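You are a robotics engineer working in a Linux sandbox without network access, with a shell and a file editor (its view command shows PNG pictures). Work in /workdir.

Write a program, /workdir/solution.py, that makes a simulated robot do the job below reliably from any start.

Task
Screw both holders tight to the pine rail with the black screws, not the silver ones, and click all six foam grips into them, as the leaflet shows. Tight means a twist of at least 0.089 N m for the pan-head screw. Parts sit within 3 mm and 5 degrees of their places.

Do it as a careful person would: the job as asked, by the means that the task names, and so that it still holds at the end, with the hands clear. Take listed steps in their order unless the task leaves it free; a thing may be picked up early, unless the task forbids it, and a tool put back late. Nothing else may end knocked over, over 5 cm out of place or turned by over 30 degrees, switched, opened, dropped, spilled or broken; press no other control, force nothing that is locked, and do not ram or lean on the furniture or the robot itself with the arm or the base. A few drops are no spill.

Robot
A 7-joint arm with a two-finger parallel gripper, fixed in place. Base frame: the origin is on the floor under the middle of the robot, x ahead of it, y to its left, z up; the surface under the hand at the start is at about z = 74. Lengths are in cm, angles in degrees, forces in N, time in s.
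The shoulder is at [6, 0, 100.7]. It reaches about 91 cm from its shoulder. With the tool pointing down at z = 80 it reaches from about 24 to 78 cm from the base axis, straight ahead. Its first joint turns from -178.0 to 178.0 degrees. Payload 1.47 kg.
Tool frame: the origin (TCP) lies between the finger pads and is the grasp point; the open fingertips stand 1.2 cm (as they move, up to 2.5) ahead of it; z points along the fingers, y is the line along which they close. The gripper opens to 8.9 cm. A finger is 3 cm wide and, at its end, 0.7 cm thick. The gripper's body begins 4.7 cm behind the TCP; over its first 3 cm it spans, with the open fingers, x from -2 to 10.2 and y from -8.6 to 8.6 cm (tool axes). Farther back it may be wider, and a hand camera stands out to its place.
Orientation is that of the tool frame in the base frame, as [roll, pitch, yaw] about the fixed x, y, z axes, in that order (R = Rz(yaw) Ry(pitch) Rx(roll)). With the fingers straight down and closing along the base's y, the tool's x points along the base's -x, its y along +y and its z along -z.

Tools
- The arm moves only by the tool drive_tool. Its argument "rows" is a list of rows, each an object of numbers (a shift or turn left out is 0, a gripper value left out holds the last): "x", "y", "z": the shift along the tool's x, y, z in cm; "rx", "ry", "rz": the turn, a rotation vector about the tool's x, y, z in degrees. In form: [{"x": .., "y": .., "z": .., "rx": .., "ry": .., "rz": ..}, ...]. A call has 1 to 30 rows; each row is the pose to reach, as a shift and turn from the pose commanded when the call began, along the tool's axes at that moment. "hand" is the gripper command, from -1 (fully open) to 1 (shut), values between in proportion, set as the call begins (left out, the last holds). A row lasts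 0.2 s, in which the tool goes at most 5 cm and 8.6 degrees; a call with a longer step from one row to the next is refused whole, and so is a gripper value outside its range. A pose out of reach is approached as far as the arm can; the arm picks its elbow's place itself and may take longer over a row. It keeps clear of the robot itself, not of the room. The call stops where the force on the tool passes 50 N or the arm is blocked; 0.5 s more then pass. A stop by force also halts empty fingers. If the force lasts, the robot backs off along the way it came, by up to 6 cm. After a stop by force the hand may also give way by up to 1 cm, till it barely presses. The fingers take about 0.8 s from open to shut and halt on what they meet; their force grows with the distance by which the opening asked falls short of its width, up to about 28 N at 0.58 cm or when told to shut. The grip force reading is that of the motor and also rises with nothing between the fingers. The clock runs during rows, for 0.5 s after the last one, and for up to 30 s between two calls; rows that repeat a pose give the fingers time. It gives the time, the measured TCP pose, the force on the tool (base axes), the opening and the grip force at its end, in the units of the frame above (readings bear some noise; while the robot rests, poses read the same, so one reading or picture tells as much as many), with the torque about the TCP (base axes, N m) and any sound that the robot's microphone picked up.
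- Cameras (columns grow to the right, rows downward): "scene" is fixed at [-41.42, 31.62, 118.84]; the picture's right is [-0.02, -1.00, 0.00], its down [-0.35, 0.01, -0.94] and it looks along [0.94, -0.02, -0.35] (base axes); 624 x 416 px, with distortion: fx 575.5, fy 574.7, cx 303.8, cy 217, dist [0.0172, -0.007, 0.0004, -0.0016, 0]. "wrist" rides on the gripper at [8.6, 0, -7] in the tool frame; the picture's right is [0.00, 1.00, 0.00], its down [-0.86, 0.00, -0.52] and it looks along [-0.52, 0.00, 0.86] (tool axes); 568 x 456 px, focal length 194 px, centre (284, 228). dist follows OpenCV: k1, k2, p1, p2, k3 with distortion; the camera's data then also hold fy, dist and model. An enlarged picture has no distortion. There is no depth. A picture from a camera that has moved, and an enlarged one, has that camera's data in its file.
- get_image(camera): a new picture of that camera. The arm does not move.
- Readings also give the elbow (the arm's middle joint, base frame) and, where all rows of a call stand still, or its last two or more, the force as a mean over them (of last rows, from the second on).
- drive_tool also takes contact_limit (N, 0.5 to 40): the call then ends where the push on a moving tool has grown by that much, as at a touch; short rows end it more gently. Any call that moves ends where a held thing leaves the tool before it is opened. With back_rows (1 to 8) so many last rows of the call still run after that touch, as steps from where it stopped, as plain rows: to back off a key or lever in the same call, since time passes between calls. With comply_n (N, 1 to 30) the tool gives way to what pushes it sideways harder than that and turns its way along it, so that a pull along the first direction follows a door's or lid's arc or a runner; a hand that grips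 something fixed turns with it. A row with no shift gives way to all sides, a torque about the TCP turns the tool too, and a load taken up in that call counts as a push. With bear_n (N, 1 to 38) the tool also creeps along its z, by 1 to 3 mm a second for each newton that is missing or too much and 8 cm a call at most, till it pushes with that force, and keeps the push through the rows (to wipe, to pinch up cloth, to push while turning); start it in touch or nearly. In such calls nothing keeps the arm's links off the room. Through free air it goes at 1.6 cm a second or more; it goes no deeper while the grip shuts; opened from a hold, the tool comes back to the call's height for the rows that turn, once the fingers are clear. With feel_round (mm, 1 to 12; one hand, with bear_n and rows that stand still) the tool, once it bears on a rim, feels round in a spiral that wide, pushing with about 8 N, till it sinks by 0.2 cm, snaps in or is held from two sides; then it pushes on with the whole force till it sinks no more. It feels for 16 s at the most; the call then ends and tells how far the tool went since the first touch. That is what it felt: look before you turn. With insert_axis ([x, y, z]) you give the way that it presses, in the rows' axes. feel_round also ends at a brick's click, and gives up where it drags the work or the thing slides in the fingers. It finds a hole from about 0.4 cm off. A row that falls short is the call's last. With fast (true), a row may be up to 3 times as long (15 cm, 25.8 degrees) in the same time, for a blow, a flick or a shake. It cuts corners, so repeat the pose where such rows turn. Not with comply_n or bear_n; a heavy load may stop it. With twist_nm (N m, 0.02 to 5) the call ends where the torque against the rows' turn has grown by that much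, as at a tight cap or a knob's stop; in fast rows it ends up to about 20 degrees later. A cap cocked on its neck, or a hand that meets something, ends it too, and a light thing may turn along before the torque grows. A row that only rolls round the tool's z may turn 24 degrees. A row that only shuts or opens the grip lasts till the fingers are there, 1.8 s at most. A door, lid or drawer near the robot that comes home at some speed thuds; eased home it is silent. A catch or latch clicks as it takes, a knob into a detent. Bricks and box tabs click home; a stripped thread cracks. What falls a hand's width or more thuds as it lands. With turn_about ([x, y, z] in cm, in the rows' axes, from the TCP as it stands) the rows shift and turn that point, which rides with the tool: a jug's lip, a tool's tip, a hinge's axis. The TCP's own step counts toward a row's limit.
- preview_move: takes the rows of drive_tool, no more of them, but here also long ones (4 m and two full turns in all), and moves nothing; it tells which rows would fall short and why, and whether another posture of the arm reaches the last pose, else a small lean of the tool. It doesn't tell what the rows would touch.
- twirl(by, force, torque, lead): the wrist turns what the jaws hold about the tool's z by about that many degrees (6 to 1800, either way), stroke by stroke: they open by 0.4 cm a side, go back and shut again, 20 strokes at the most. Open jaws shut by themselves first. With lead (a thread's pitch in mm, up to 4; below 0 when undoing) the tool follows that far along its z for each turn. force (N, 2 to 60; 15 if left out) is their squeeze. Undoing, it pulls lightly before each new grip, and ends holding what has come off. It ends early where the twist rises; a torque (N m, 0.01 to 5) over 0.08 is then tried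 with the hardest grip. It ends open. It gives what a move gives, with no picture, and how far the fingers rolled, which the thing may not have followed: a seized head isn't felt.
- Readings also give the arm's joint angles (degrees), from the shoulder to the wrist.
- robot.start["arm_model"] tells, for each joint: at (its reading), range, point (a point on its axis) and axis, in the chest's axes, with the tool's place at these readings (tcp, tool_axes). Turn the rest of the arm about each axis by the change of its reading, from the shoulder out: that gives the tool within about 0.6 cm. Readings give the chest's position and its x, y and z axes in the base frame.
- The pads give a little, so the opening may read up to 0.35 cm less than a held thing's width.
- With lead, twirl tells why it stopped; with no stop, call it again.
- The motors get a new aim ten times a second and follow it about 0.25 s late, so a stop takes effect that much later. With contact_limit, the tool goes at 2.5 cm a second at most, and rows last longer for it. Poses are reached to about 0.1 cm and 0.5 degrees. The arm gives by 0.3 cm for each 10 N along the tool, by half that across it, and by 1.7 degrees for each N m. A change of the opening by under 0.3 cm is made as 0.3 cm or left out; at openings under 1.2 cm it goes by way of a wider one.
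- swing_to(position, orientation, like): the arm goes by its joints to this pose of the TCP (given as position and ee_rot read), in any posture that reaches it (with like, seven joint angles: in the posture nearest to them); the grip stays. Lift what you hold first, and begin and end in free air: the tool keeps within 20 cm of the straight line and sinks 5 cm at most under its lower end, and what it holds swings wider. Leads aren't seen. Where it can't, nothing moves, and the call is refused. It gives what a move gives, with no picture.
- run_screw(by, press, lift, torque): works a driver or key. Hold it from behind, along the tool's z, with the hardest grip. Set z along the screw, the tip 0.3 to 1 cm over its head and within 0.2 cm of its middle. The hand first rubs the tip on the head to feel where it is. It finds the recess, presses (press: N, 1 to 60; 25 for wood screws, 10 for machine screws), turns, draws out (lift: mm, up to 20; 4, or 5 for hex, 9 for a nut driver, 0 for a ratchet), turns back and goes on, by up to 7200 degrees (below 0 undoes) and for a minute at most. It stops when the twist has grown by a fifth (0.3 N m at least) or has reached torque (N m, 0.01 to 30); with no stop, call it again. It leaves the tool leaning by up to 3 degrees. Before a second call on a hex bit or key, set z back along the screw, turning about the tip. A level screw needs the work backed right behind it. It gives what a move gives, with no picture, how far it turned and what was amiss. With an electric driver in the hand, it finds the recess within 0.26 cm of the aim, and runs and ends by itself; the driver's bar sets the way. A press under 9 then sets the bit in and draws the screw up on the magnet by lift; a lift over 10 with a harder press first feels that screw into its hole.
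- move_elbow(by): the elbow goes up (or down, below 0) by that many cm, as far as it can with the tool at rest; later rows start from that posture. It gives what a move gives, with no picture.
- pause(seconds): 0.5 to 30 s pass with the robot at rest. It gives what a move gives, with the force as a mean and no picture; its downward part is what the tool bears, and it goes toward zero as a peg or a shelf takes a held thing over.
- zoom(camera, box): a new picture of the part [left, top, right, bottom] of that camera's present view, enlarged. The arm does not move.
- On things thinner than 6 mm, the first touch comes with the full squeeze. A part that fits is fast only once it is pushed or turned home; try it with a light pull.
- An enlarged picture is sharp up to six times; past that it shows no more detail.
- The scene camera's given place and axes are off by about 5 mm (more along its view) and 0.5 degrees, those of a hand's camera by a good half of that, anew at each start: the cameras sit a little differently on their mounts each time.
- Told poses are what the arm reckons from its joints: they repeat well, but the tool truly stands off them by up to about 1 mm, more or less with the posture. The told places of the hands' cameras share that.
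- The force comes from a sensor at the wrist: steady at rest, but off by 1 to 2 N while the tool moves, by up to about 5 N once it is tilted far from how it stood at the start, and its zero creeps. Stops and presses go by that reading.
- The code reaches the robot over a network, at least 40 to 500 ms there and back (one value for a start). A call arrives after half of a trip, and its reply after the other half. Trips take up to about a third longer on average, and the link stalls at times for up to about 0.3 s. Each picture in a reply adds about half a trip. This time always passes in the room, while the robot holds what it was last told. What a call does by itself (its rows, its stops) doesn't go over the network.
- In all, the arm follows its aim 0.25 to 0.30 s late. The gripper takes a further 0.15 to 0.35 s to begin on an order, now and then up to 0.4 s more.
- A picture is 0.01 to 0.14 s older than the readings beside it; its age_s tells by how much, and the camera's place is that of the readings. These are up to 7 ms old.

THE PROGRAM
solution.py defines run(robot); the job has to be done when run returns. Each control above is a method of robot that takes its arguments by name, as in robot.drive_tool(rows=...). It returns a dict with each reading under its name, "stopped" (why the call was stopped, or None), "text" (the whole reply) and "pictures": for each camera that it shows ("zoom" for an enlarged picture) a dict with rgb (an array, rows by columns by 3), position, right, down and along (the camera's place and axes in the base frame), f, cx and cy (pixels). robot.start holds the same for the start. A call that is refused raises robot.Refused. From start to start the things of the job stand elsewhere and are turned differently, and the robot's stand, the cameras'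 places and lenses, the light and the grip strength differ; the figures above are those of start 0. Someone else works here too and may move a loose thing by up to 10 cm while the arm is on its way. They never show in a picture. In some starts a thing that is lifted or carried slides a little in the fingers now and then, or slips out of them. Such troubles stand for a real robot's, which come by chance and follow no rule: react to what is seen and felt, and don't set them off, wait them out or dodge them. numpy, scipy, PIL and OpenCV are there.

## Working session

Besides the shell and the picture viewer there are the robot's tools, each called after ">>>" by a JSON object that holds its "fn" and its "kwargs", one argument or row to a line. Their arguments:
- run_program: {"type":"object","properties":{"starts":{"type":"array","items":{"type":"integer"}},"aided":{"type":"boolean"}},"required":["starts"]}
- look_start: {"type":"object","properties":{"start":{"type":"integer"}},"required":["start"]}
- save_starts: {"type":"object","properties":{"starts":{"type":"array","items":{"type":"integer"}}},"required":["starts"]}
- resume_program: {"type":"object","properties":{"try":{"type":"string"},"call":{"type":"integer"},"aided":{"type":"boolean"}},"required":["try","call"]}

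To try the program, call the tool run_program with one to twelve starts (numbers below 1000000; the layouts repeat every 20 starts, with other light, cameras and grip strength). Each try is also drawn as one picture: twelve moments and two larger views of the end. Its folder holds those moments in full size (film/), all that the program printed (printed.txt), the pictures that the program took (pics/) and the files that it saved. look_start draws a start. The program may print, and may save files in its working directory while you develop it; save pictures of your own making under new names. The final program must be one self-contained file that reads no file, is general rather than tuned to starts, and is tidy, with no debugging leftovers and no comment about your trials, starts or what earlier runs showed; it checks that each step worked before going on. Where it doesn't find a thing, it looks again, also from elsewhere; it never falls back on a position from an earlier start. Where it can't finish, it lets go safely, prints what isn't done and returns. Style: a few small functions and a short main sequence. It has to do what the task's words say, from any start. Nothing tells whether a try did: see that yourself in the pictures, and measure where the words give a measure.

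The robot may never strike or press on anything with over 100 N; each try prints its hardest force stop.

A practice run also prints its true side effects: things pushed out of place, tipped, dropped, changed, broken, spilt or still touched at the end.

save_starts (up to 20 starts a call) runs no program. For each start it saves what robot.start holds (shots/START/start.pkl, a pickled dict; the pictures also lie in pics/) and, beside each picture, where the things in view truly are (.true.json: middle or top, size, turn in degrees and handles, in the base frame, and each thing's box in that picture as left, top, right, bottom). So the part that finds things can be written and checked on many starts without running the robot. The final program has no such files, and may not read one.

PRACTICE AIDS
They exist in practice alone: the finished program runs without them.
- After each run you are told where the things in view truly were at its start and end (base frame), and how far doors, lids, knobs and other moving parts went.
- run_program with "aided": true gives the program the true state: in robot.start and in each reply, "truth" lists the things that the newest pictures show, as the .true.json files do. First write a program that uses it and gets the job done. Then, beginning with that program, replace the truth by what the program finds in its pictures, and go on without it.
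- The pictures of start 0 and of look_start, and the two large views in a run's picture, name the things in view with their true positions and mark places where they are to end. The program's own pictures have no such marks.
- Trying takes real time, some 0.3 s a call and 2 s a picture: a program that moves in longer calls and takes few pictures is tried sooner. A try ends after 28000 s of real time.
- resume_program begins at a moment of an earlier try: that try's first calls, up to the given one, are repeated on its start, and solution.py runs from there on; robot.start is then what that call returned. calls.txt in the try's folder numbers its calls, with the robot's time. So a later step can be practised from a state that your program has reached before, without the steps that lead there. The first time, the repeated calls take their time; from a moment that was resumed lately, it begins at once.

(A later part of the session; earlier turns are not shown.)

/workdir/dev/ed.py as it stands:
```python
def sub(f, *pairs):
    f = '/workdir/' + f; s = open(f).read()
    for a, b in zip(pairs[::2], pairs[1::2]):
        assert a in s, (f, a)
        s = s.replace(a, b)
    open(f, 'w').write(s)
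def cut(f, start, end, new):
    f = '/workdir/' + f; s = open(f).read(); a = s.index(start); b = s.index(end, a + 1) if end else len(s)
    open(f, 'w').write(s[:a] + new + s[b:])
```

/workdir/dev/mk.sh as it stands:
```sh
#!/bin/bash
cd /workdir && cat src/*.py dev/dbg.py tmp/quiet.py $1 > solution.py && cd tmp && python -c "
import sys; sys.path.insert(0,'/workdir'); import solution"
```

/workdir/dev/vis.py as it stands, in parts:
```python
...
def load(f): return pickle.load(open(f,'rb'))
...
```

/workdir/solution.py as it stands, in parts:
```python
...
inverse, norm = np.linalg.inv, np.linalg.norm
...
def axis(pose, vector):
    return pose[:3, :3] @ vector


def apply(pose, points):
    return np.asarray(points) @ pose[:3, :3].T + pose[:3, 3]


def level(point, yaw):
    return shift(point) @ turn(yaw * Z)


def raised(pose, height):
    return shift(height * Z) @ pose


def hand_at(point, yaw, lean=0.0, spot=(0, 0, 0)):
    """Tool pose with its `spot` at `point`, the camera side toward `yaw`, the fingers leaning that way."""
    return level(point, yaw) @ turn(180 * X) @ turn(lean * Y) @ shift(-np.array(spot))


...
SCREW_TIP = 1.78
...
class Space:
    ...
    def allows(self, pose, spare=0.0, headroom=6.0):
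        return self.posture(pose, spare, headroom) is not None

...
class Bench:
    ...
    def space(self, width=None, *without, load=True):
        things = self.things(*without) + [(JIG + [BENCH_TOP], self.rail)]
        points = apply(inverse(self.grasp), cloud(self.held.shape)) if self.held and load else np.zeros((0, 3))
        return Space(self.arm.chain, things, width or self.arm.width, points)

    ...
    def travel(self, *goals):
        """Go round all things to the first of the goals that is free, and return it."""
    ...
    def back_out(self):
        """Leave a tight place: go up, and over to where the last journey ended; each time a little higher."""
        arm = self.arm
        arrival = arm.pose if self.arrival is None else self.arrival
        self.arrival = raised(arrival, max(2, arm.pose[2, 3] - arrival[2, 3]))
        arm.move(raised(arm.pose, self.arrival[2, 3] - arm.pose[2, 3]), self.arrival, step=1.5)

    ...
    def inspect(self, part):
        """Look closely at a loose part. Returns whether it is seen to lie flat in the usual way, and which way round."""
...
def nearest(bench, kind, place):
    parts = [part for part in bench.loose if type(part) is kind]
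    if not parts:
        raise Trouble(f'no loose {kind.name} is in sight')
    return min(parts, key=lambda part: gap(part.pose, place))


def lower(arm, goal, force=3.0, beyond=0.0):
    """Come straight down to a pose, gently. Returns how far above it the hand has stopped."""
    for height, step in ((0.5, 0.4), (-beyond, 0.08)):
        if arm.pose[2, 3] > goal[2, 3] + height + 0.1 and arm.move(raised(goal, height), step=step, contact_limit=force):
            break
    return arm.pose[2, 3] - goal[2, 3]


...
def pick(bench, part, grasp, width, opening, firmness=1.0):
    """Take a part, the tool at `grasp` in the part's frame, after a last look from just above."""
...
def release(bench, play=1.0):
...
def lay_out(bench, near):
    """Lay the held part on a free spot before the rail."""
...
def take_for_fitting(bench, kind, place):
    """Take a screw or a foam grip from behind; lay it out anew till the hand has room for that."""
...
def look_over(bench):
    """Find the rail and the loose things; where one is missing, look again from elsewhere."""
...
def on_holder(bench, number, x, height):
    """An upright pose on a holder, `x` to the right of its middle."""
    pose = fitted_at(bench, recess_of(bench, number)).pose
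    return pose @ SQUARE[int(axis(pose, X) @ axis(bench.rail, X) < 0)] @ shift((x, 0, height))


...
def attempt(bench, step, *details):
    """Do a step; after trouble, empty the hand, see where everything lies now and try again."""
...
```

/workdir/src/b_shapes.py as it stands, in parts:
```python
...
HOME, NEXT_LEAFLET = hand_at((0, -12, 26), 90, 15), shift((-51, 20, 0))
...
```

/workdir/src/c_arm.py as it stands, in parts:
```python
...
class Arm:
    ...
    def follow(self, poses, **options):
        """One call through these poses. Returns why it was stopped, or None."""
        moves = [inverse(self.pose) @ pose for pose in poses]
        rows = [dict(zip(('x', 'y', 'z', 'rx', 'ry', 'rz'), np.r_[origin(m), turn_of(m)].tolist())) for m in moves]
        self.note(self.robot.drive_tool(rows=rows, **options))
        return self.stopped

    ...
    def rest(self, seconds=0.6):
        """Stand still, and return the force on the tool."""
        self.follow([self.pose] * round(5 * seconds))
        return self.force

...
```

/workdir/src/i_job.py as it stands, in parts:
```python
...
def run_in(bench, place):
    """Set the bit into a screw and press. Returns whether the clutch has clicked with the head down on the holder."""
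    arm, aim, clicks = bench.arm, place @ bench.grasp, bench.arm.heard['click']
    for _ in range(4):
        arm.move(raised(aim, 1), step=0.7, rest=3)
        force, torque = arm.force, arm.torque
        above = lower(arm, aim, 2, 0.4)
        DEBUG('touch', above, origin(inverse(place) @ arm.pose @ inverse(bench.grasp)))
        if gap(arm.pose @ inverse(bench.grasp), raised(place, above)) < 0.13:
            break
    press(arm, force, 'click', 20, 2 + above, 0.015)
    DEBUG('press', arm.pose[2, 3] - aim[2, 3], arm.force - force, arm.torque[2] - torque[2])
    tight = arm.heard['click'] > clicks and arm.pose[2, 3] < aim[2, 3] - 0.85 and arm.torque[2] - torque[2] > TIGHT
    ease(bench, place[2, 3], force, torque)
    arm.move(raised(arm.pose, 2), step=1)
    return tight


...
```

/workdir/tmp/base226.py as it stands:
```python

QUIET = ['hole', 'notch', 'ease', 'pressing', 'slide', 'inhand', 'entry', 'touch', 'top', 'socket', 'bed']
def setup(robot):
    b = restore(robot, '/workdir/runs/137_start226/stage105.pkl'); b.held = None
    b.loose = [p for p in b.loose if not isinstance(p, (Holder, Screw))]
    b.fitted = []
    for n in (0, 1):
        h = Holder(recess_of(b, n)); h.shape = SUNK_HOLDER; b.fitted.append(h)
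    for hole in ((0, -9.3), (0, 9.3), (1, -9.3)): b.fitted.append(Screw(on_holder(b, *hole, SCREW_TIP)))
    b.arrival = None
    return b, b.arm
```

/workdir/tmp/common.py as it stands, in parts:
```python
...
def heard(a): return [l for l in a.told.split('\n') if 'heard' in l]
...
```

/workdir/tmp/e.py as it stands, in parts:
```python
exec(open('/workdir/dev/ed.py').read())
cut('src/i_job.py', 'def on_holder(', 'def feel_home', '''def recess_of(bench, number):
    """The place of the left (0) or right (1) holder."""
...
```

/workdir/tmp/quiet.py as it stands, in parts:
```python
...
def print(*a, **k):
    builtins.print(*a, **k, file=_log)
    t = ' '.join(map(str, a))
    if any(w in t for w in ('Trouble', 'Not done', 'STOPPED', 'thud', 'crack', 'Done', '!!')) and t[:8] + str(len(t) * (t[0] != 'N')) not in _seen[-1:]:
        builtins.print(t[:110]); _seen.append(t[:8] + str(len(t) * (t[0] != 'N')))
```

```bash
cd /workdir && cat > tmp/r.py <<'E'
QUIET += ['fit', 'lowered', 'scores']
def fetch(b):
    take_for_fitting(b, Screw, on_holder(b, 1, 9.3, SCREW_TIP)); lay_out(b, b.arm.pose)
def run(robot):
    b, a = setup(robot)
    b.back_out(); look_over(b); attempt(b, fetch)
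    for spot, yaw in (((8, -5.8, .6), 0), ((-12, 5.8, .6), 0), ((22, -5.8, 1.7), 0), ((-22, 5.8, 1.7), 0), ((-25.4, -1, 1.7), 90)):
        s = nearest(b, Screw, a.pose); b.inspect(s)
        for side in (0, 180):
            g = inverse(s.pose) @ hand_at(apply(s.pose, -.8 * Z) + .1 * Z, s.yaw() + 90 + side, 0, (-1., 0, 2.13))
            if b.space(3, s).allows(s.pose @ g, -.2): break
        pick(b, s, g, 2, 3.2)
        out = np.array(spot) * ((0, 1, 0) if yaw == 0 else (1, 0, 0))
        places = [b.rail @ level(spot, yaw + k) @ s.rests[0] for k in (0, 180)]
        places = [p for p in places if axis(inverse(b.rail) @ p @ g, X) @ out > 0]
        try: b.travel(raised(places[0] @ b.grasp, 4))
        except Trouble: print('cannot place', spot); lay_out(b, a.pose); continue
        lower(a, places[0] @ b.grasp, 2, .1); release(b)
        print('=== placed', spot); b.back_out(); look_over(b)
        for c in {tuple(t['centre']) for T in pickle.load(open(sorted(f for f in os.listdir('.') if f.startswith('survey'))[-1], 'rb'))[2].values() for t in T if t['name'].startswith('pan') and t['centre'][2] < 78}: print('  truly', apply(inverse(b.rail), np.array(c)))
        if not attempt(b, fetch): return
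E
cat src/*.py dev/dbg.py tmp/base226.py tmp/r.py > solution.py
```

```text
(no output)
```

>>> {"fn": "resume_program", "kwargs": {
  "try": "136_start226",
  "call": 383,
  "aided": true
}}

```text
start 226: the program crashed; ended at 1274 s after 256 calls; force stops 0; side effects: hr block is still touched; picture: runs/142_start226/film.png
truly, at the start (base frame, cm): three-slot holder middle [27.6, 30.6, 77.0], turned -43.0 degrees; three-slot holder middle [48.3, 11.6, 77.0], turned -43.0 degrees; foam grip middle [24.7, 71.6, 75.3], turned -5.0 degrees; foam grip middle [29.8, 53.8, 75.3], turned -174.0 degrees; foam grip middle [19.0, 50.4, 75.3], turned -108.0 degrees; foam grip middle [58.3, 63.3, 75.3], turned -128.0 degrees; foam grip middle [5.4, 46.3, 75.3], turned -19.0 degrees; foam grip middle [39.9, 27.2, 75.3], turned -47.0 degrees; pan-head screw middle [35.7, 10.6, 74.3], turned -31.0 degrees; pan-head screw middle [42.3, 5.8, 74.3], turned 113.0 degrees; pan-head screw middle [56.1, -1.5, 74.3], turned 146.0 degrees; boxed screw middle [16.2, 41.4, 74.7], turned -147.0 degrees; boxed screw middle [14.3, 39.4, 74.7], turned 85.0 degrees; screw carton middle [13.6, 41.5, 74.8], turned -41.0 degrees; boxed screw middle [13.1, 43.7, 74.7], turned -88.0 degrees; boxed screw middle [11.4, 42.0, 74.7], turned -102.0 degrees
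truly, at the end (base frame, cm): three-slot holder middle [44.3, 36.3, 80.5], turned -45.0 degrees; three-slot holder middle [60.6, 20.0, 80.5], turned -45.0 degrees; foam grip middle [24.7, 71.6, 75.3], turned -5.0 degrees; foam grip middle [29.8, 53.8, 75.3], turned -174.0 degrees; foam grip middle [19.0, 50.4, 75.3], turned -108.0 degrees; foam grip middle [58.3, 63.3, 75.3], turned -128.0 degrees; foam grip middle [5.4, 46.3, 75.3], turned -19.0 degrees; foam grip middle [39.9, 27.2, 75.3], turned -47.0 degrees; pan-head screw middle [54.1, 26.6, 78.5], turned 174.0 degrees; pan-head screw middle [37.7, 42.8, 78.5], turned 154.0 degrees; pan-head screw middle [59.7, 1.1, 74.3], turned -137.0 degrees; screw block middle [65.6, -6.2, 75.1], turned -45.0 degrees; tool block middle [77.5, 2.2, 77.5], turned -49.0 degrees; electric cross screwdriver middle [77.5, 2.2, 89.9], turned -49.0 degrees; rack top rail middle [52.5, 28.1, 75.9], turned -45.0 degrees; leaflet middle [75.5, 41.6, 87.3], turned -48.0 degrees
truly, parts that move: way bar (green end pushed in: it drives in; red: o slides from -5 (shut) to 5 (open) mm: 5 at the start, 5 to 5 on the way, 5 at the end; electric cross screwdriver shaft turns from 0 (shut) to 360 (open) degrees: 0 at the start, 0 to 0 on the way, 0 at the end
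survey 36 leafle 5,16; screwd 36,-1; holder ; foam g -50,11 -34,2 -46,-21 -40,-8 -8,-10 -20,28; screw 26,2;
Trouble: a screw seems to have fallen on the jig.
survey 95 leafle 5,16; screwd 36,-1; holder ; foam g -50,11 -34,2 -46,-21 -40,-8 -8,-10 -20,28; screw 24,-14;
  take screw -1.05 0 False 0.9 2.5 [-0. -0. -1.]
=== placed (8, -5.8, 0.6)
survey 200 leafle 5,16; screwd 36,-1; holder ; foam g -50,11 -34,2 -40,-8 -46,-21 -8,-10 -20,28; screw 9,-6;
  truly [ 8.25 -5.79  0.95]
  take screw 2.07 -0.2 False 2 3.6 [-0.  0. -1.]
  fit 210 screw 1 0.47 [0.01 0.01 0.04] [ 2.  0. -0.] err [-0.01 -0.01  0.  ] tilt 81 yaw 88
Traceback (most recent call last):
  File "solution.py", line 1765, in run
    pick(b, s, g, 2, 3.2)
    ~~~~^^^^^^^^^^^^^^^^^
  File "solution.py", line 993, in pick
    raise Trouble(f'the fingers met something beside a {part.name}')
<run_path>.Trouble: the fingers met something beside a screw
```

```bash
cd /workdir && sed -i 's/lay_out(b, b.arm.pose)$/lay_out(b, b.rail @ shift((8, -14, 0)))/; s/(((8, -5.8, .6), 0), /(/' tmp/r.py && cat src/*.py dev/dbg.py tmp/base226.py tmp/r.py > solution.py; grep -n "for spot" tmp/r.py
```

```text
7:    for spot, yaw in (((-12, 5.8, .6), 0), ((22, -5.8, 1.7), 0), ((-22, 5.8, 1.7), 0), ((-25.4, -1, 1.7), 90)):
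```

>>> {"fn": "resume_program", "kwargs": {
  "try": "136_start226",
  "call": 383,
  "aided": true
}}

```text
start 226: the program ran to its end; ended at 2323 s after 747 calls; force stops 0; side effects: none; picture: runs/143_start226/film.png
truly, at the start (base frame, cm): three-slot holder middle [27.6, 30.6, 77.0], turned -43.0 degrees; three-slot holder middle [48.3, 11.6, 77.0], turned -43.0 degrees; foam grip middle [24.7, 71.6, 75.3], turned -5.0 degrees; foam grip middle [29.8, 53.8, 75.3], turned -174.0 degrees; foam grip middle [19.0, 50.4, 75.3], turned -108.0 degrees; foam grip middle [58.3, 63.3, 75.3], turned -128.0 degrees; foam grip middle [5.4, 46.3, 75.3], turned -19.0 degrees; foam grip middle [39.9, 27.2, 75.3], turned -47.0 degrees; pan-head screw middle [35.7, 10.6, 74.3], turned -31.0 degrees; pan-head screw middle [42.3, 5.8, 74.3], turned 113.0 degrees; pan-head screw middle [56.1, -1.5, 74.3], turned 146.0 degrees; boxed screw middle [16.2, 41.4, 74.7], turned -147.0 degrees; boxed screw middle [14.3, 39.4, 74.7], turned 85.0 degrees; screw carton middle [13.6, 41.5, 74.8], turned -41.0 degrees; boxed screw middle [13.1, 43.7, 74.7], turned -88.0 degrees; boxed screw middle [11.4, 42.0, 74.7], turned -102.0 degrees
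truly, at the end (base frame, cm): three-slot holder middle [44.3, 36.3, 80.5], turned -45.0 degrees; three-slot holder middle [60.6, 20.0, 80.5], turned -45.0 degrees; foam grip middle [24.7, 71.6, 75.3], turned -5.0 degrees; foam grip middle [29.8, 53.8, 75.3], turned -174.0 degrees; foam grip middle [19.0, 50.4, 75.3], turned -108.0 degrees; foam grip middle [58.3, 63.3, 75.3], turned -128.0 degrees; foam grip middle [5.4, 46.3, 75.3], turned -19.0 degrees; foam grip middle [39.9, 27.2, 75.3], turned -47.0 degrees; pan-head screw middle [54.1, 26.6, 78.5], turned 174.0 degrees; pan-head screw middle [37.7, 42.8, 78.5], turned 154.0 degrees; pan-head screw middle [50.9, 29.7, 78.5], turned -51.0 degrees; pan-head screw middle [48.3, 12.6, 74.3], turned 44.0 degrees; rack top rail middle [52.5, 28.1, 75.9], turned -45.0 degrees; screw block middle [65.6, -6.2, 75.1], turned -45.0 degrees; electric cross screwdriver shaft middle [77.5, 2.2, 79.5], turned to 0.0 degrees (shut 0.0, open 360.0); tool block middle [77.5, 2.2, 77.5], turned -49.0 degrees
truly, parts that move: way bar (green end pushed in: it drives in; red: o slides from -5 (shut) to 5 (open) mm: 5 at the start, 5 to 5 on the way, 5 at the end; electric cross screwdriver shaft turns from 0 (shut) to 360 (open) degrees: 0 at the start, 0 to 0 on the way, 0 at the end
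survey 37 leafle 5,16; screwd 36,-1; holder ; foam g -50,11 -34,2 -46,-21 -40,-8 -8,-10 -20,28; screw 26,2;
Trouble: a screw seems to have fallen on the jig.
survey 95 leafle 5,16; screwd 36,-1; holder ; foam g -50,11 -34,2 -46,-21 -40,-8 -8,-10 -20,28; screw 25,-14;
  take screw -1.05 0 False 0.9 2.5 [ 0. -0. -1.]
=== placed (-12, 5.8, 0.6)
survey 205 leafle 5,16; screwd 36,-1; holder ; foam g -50,11 -34,2 -40,-8 -46,-21 -8,-10 -20,28; screw -11,6;
  truly [-12.18   5.75   0.95]
  fit 212 screw 2 0.45 [-0.61  0.28  0.04] [-0.  0.  0.] err [-0.06  0.02  0.01] tilt 81 yaw 88
  fit 212 screw 2 0.49 [0.01 0.   0.  ] [0. 1. 8.] err [-0.06  0.02  0.02] tilt 81 yaw 88
  take screw 2.06 -0.2 False 2 3.6 [ 0.  0. -1.]
  fit 217 screw 1 0.41 [ 0.02 -0.12  0.12] [ 4.  0. -1.] err [ 0.07 -0.05  0.01] tilt 81 yaw 88
=== placed (22, -5.8, 1.7)
survey 314 leafle 5,16; screwd 36,-1; holder ; foam g -50,11 -34,2 -46,-21 -40,-8 -8,-10 -20,28; screw 23,-6;
  truly [22.25 -5.93  2.15]
Trouble: a screw seems to have fallen on the jig.
survey 362 leafle 5,16; screwd 36,-1; holder ; foam g -50,11 -34,2 -40,-8 -46,-21 -8,-10 -20,28; screw 24,-13;
  take screw -1.6 0 False 0.9 2.5 [ 0. -0. -1.]
=== placed (-22, 5.8, 1.7)
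survey 470 leafle 5,16; screwd 36,-1; holder ; foam g -50,11 -34,2 -40,-8 -46,-21 -8,-10 -20,28; screw -22,6;
  truly [-22.15   5.83   2.15]
Trouble: a screw seems to have fallen on the jig.
survey 527 leafle 5,16; screwd 36,-1; holder ; foam g -50,11 -34,2 -40,-8 -46,-21 -8,-10 -20,28; screw -24,-14;
  take screw -1.59 0 False 0.9 2.5 [ 0. -0. -1.]
=== placed (-25.4, -1, 1.7)
survey 637 leafle 5,16; screwd 36,-1; holder ; foam g -50,11 -34,2 -40,-8 -46,-21 -8,-10 -20,28; screw -26,0;
  truly [-25.4   -1.24   2.15]
Trouble: a screw seems to have fallen on the jig.
survey 694 leafle 5,16; screwd 36,-1; holder ; foam g -50,11 -34,2 -40,-8 -46,-21 -8,-10 -20,28; screw -23,-14;
  take screw -1.55 0 False 0.9 2.5 [ 0. -0. -1.]
```

```bash
cd /workdir && grep -l "heard.*pop" runs/*/log.txt runs/*/printed.txt | head -20; tail -112 runs/136_start222/calls.txt | awk '{printf "%s:%s:%s  ", $1,$2,substr($4,1,1)}'; echo; for f in $(grep -l "heard.*pop" runs/1*/log.txt | tail -2); do echo $f; grep -B14 -A8 "heard.*pop" $f | cut -c1-110 | head -50; done
```

```text
runs/053_start7/log.txt
runs/072_start27/log.txt
runs/094_start53/log.txt
runs/094_start60/log.txt
runs/094_start63/log.txt
runs/097_start53/printed.txt
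848:1485.0:z  849:1485.8:d  850:1487.8:d  851:1489.8:d  852:1491.8:d  853:1493.0:d  854:1494.8:d  855:1500.0:d  856:1502.4:d  857:1502.5:z  858:1503.7:d  859:1505.1:d  860:1507.5:d  861:1509.5:d  862:1511.1:d  863:1513.5:d  864:1517.9:d  865:1519.1:d  866:1521.5:d  867:1524.5:d  868:1527.3:d  869:1530.1:d  870:1531.9:d  871:1537.5:d  872:1539.1:d  873:1541.9:d  874:1543.1:d  875:1545.5:d  876:1547.9:d  877:1550.7:d  878:1553.5:d  879:1556.3:d  880:1559.1:d  881:1560.9:d  882:1566.5:d  883:1568.1:d  884:1569.0:d  885:1570.2:d  886:1572.6:d  887:1575.4:d  888:1578.2:d  889:1581.0:d  890:1582.8:d  891:1588.3:d  892:1590.0:d  893:1591.0:d  894:1592.2:d  895:1594.6:d  896:1597.3:d  897:1600.1:d  898:1601.9:d  899:1607.5:d  900:1609.1:d  901:1610.1:d  902:1611.3:d  903:1613.7:d  904:1616.1:d  905:1619.0:d  906:1621.8:d  907:1623.6:d  908:1624.8:d  909:1626.4:d  910:1630.6:d  911:1631.6:d  912:1632.8:s  913:1633.9:p  914:1633.9:z  915:1634.0:z  916:1636.1:d  917:1636.2:z  918:1636.3:z  919:1638.3:d  920:1638.4:z  921:1640.6:d  922:1641.7:s  923:1642.7:p  924:1642.8:z  925:1645.0:d  926:1646.1:s  927:1647.3:p  928:1647.4:z  929:1650.0:d  930:1651.0:d  931:1651.1:z  932:1653.3:d  933:1653.4:z  934:1655.4:d  935:1656.4:d  936:1657.6:s  937:1658.7:p  938:1658.8:z  939:1660.8:d  940:1660.9:z  941:1661.0:z  942:1663.1:d  943:1664.1:s  944:1665.2:p  945:1665.2:z  946:1665.3:z  947:1674.0:d  948:1675.6:d  949:1679.4:d  950:1680.5:s  951:1681.6:p  952:1682.8:d  953:1685.2:d  954:1688.2:d  955:1691.0:d  956:1692.8:d  957:1698.4:d  958:1700.0:d  959:1702.2:d  
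```

View /workdir/runs/136_start222/film.png

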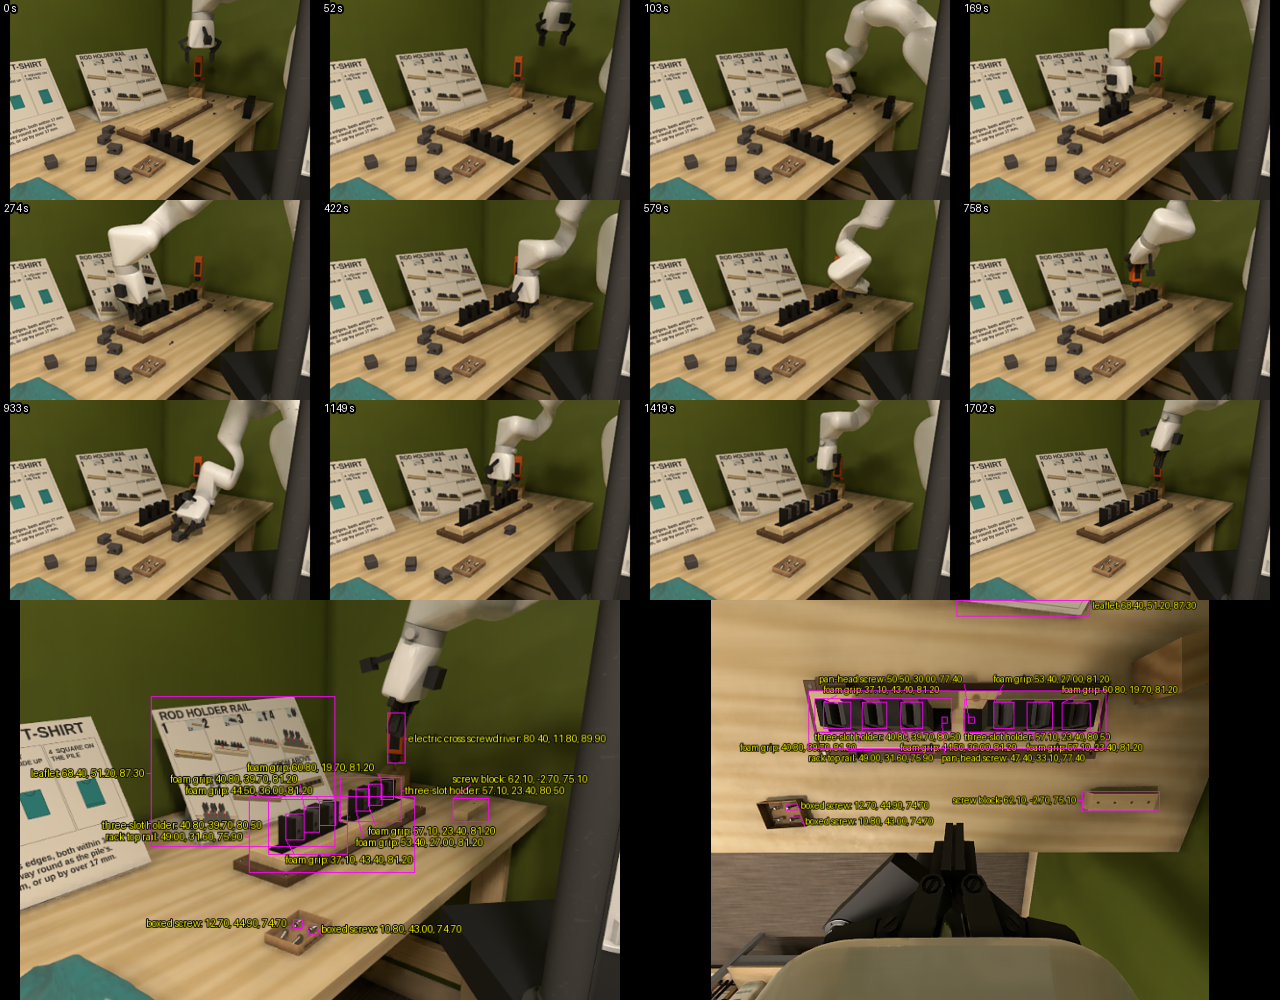

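```bash
cd /workdir && for f in runs/094_start53/log.txt runs/094_start60/log.txt runs/094_start63/log.txt; do echo $f; grep -B9 -A2 "heard.*pop" $f | cut -c1-110 | head -26; done; cut -c1-110 runs/097_start53/printed.txt | head -40
```

```text
runs/094_start53/log.txt
  notch [ 0.73 -0.05 -0.08  0.13]
  fit 760 foam g 1 0.97 [ 0.   -0.    0.06] [-0.  0. -0.] err [-0.07  0.04  0.04] tilt 90 yaw 0
  lowered 0.01
  fit 769 holder 1 0.84 [-0. -0.  0.] [0. 0. 0.] err [-0.01  0.   -0.  ] tilt 0 yaw 0
  home 0 [0.01 0.  ] -0.22
  entry [ 0.01  0.   -0.22] 2.28 7.5
  top -0.09
  pressing 0 0.0 [0.31 0.1  0.89] [ 0.08 -0.07 -0.01]
  pressing 1 -0.03 [-0.41 -0.34  4.61] [ 0.09 -0.05 -0.02]
    784 heard: snap, pop
  pressing 2 -0.13 [-2.87 -2.38  8.77] [-0.01 -0.01 -0.01]
  foam err [-0.04  0.01  0.1 ] tilt 0 yaw 0
runs/094_start60/log.txt
  home 0 [-0.03  0.02] -0.17
  entry [-0.03  0.02 -0.17] 2.22 7.1
  top -0.1
  pressing 0 0.0 [ 0.09 -0.02  0.27] [ 0.02  0.07 -0.03]
  pressing 1 0.0 [-1.96 -1.21  5.3 ] [-0.07  0.16 -0.02]
  pressing 2 -0.01 [-2.59 -1.08  9.46] [-0.11  0.22 -0.04]
  pressing 3 -0.02 [-1.94 -1.37 13.35] [-0.15  0.22 -0.01]
    806 heard: snap
  pressing 4 -0.04 [-4.01 -2.68 18.29] [-0.22  0.33 -0.02]
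    807 heard: pop
  foam err [0.14 0.   0.1 ] tilt 0 yaw 2
  top -0.1
--
  notch [ 0.65 -0.06  0.02  0.04]
  take foam grip -1.6 0 2.8 4.4 [ 0.  0. -1.]
  fit 824 foam g 1 0.89 [-0.01  0.    0.05] [-0.  0.  0.] err [-0.02 -0.09  0.04] tilt 90 yaw -83
  lowered -0.0
  fit 843 foam g 2 0.85 [ 0.26 -0.09  0.01] [ 0. -0.  0.] err [ 0.02 -0.06  0.03] tilt 90 yaw -0
  notch [ 0.48 -0.02 -0.03  0.11]
  fit 846 foam g 1 0.92 [-0.    0.02  0.03] [-0. -0. -0.] err [-0.02 -0.08  0.03] tilt 90 yaw -0
  lowered -0.02
  fit 855 holder 1 0.8 [-0. -0.  0.] [0. 0. 0.] err [-0.01  0.   -0.  ] tilt 0 yaw -0
    857 heard: pop
  home 0 [-0.04 -0.04] -0.24
  entry [-0.04 -0.04 -0.24] 2.26 6.9
--
runs/094_start63/log.txt
  pressing 2 -0.01 [-1.61 -2.15  9.23] [0.   0.09 0.  ]
  pressing 3 -0.03 [-0.9  -1.97 12.84] [-0.02  0.07  0.03]
  pressing 4 -0.05 [-1.42 -2.12 16.61] [-0.03  0.11  0.01]
  pressing 5 -0.09 [-2.51 -3.67 19.77] [-0.02  0.07  0.03]
  pressing 6 -0.12 [-1.95 -3.66 23.51] [-0.04  0.09  0.06]
  pressing 7 -0.15 [-1.87 -2.04 26.6 ] [-0.02  0.09  0.04]
  pressing 8 -0.18 [-1.3  -2.85 29.17] [-0.08  0.11  0.06]
    732 heard: snap
  pressing 9 -0.2 [-1.75 -2.79 33.07] [-0.15  0.18  0.06]
    733 heard: pop
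  foam err [ 0.14 -0.08  0.08] tilt 1 yaw 2
  top -0.13
  pressing 0 0.0 [ 0.22 -0.19  0.03] [ 0.1  -0.01 -0.01]
    737 heard: snap
  pressing 1 -0.01 [-1.32 -2.48  4.7 ] [ 0.08 -0.03 -0.03]
    738 heard: pop
  foam err [ 0.14 -0.08  0.08] tilt 1 yaw 2
  top -0.16
0.030000000000001137
(0, 0, 8) [-0.54  0.28  6.84] [-0.01  0.03  0.01] [(array([ 0.14,  0.01, -2.  ]), 133.0, 0)]
(0, 5, 10) [0.18 5.24 8.87] [-0.02 -0.08 -0.01] [(array([ 0.14,  0.01, -2.1 ]), 133.0, 1)]
(0, 8, 14) [ 0.11  8.37 13.96] [-0.02 -0.13 -0.05] [(array([ 0.14,  0.01, -2.1 ]), 133.0, 1)]
(0, 10, 18) [-0.04  9.16 17.23] [-0.01 -0.2  -0.09] [(array([ 0.14,  0.01, -2.1 ]), 133.0, 1)]
    22 heard: snap
(0, 10, 24) [ 0.3   9.38 23.28] [ 0.01 -0.22 -0.11] [(array([ 0.14,  0.01, -2.2 ]), 133.0, 1)]
(0, 10, 30) [-0.32  9.06 29.25] [ 0.01 -0.23 -0.11] [(array([ 0.14,  0.01, -2.2 ]), 133.0, 1)]
    29 heard: pop
[(array([ 0.14,  0.01, -2.2 ]), 133.0, 1)]
```

```bash
cd /workdir && python - <<'E'
exec(open('dev/ed.py').read())
sub('src/i_job.py', """    for _ in range(4):
        arm.rest(5)
        snaps = arm.heard['snap']
""", """    for _ in range(4):
        bench.travel(bench.rail @ HOME)
        arm.rest(24 if arm.heard['pop'] else 5)
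        snaps = arm.heard['snap']
""")
sub('src/c_arm.py', "        self.follow([self.pose] * round(5 * seconds))\n", "        for left in np.arange(seconds, 0, -6):\n            self.follow([self.pose] * round(5 * min(left, 6)))\n")
E
sed -e "s/^CHANCE = .*/CHANCE = dict(Holder=0.5, Foam=0.3)/; s/^SKIP = .*/SKIP = ('start_screw', 'drive_screw')/" dev/stress.py > tmp/stress2.py && dev/mk.sh tmp/stress2.py
```

```text
(no output)
```

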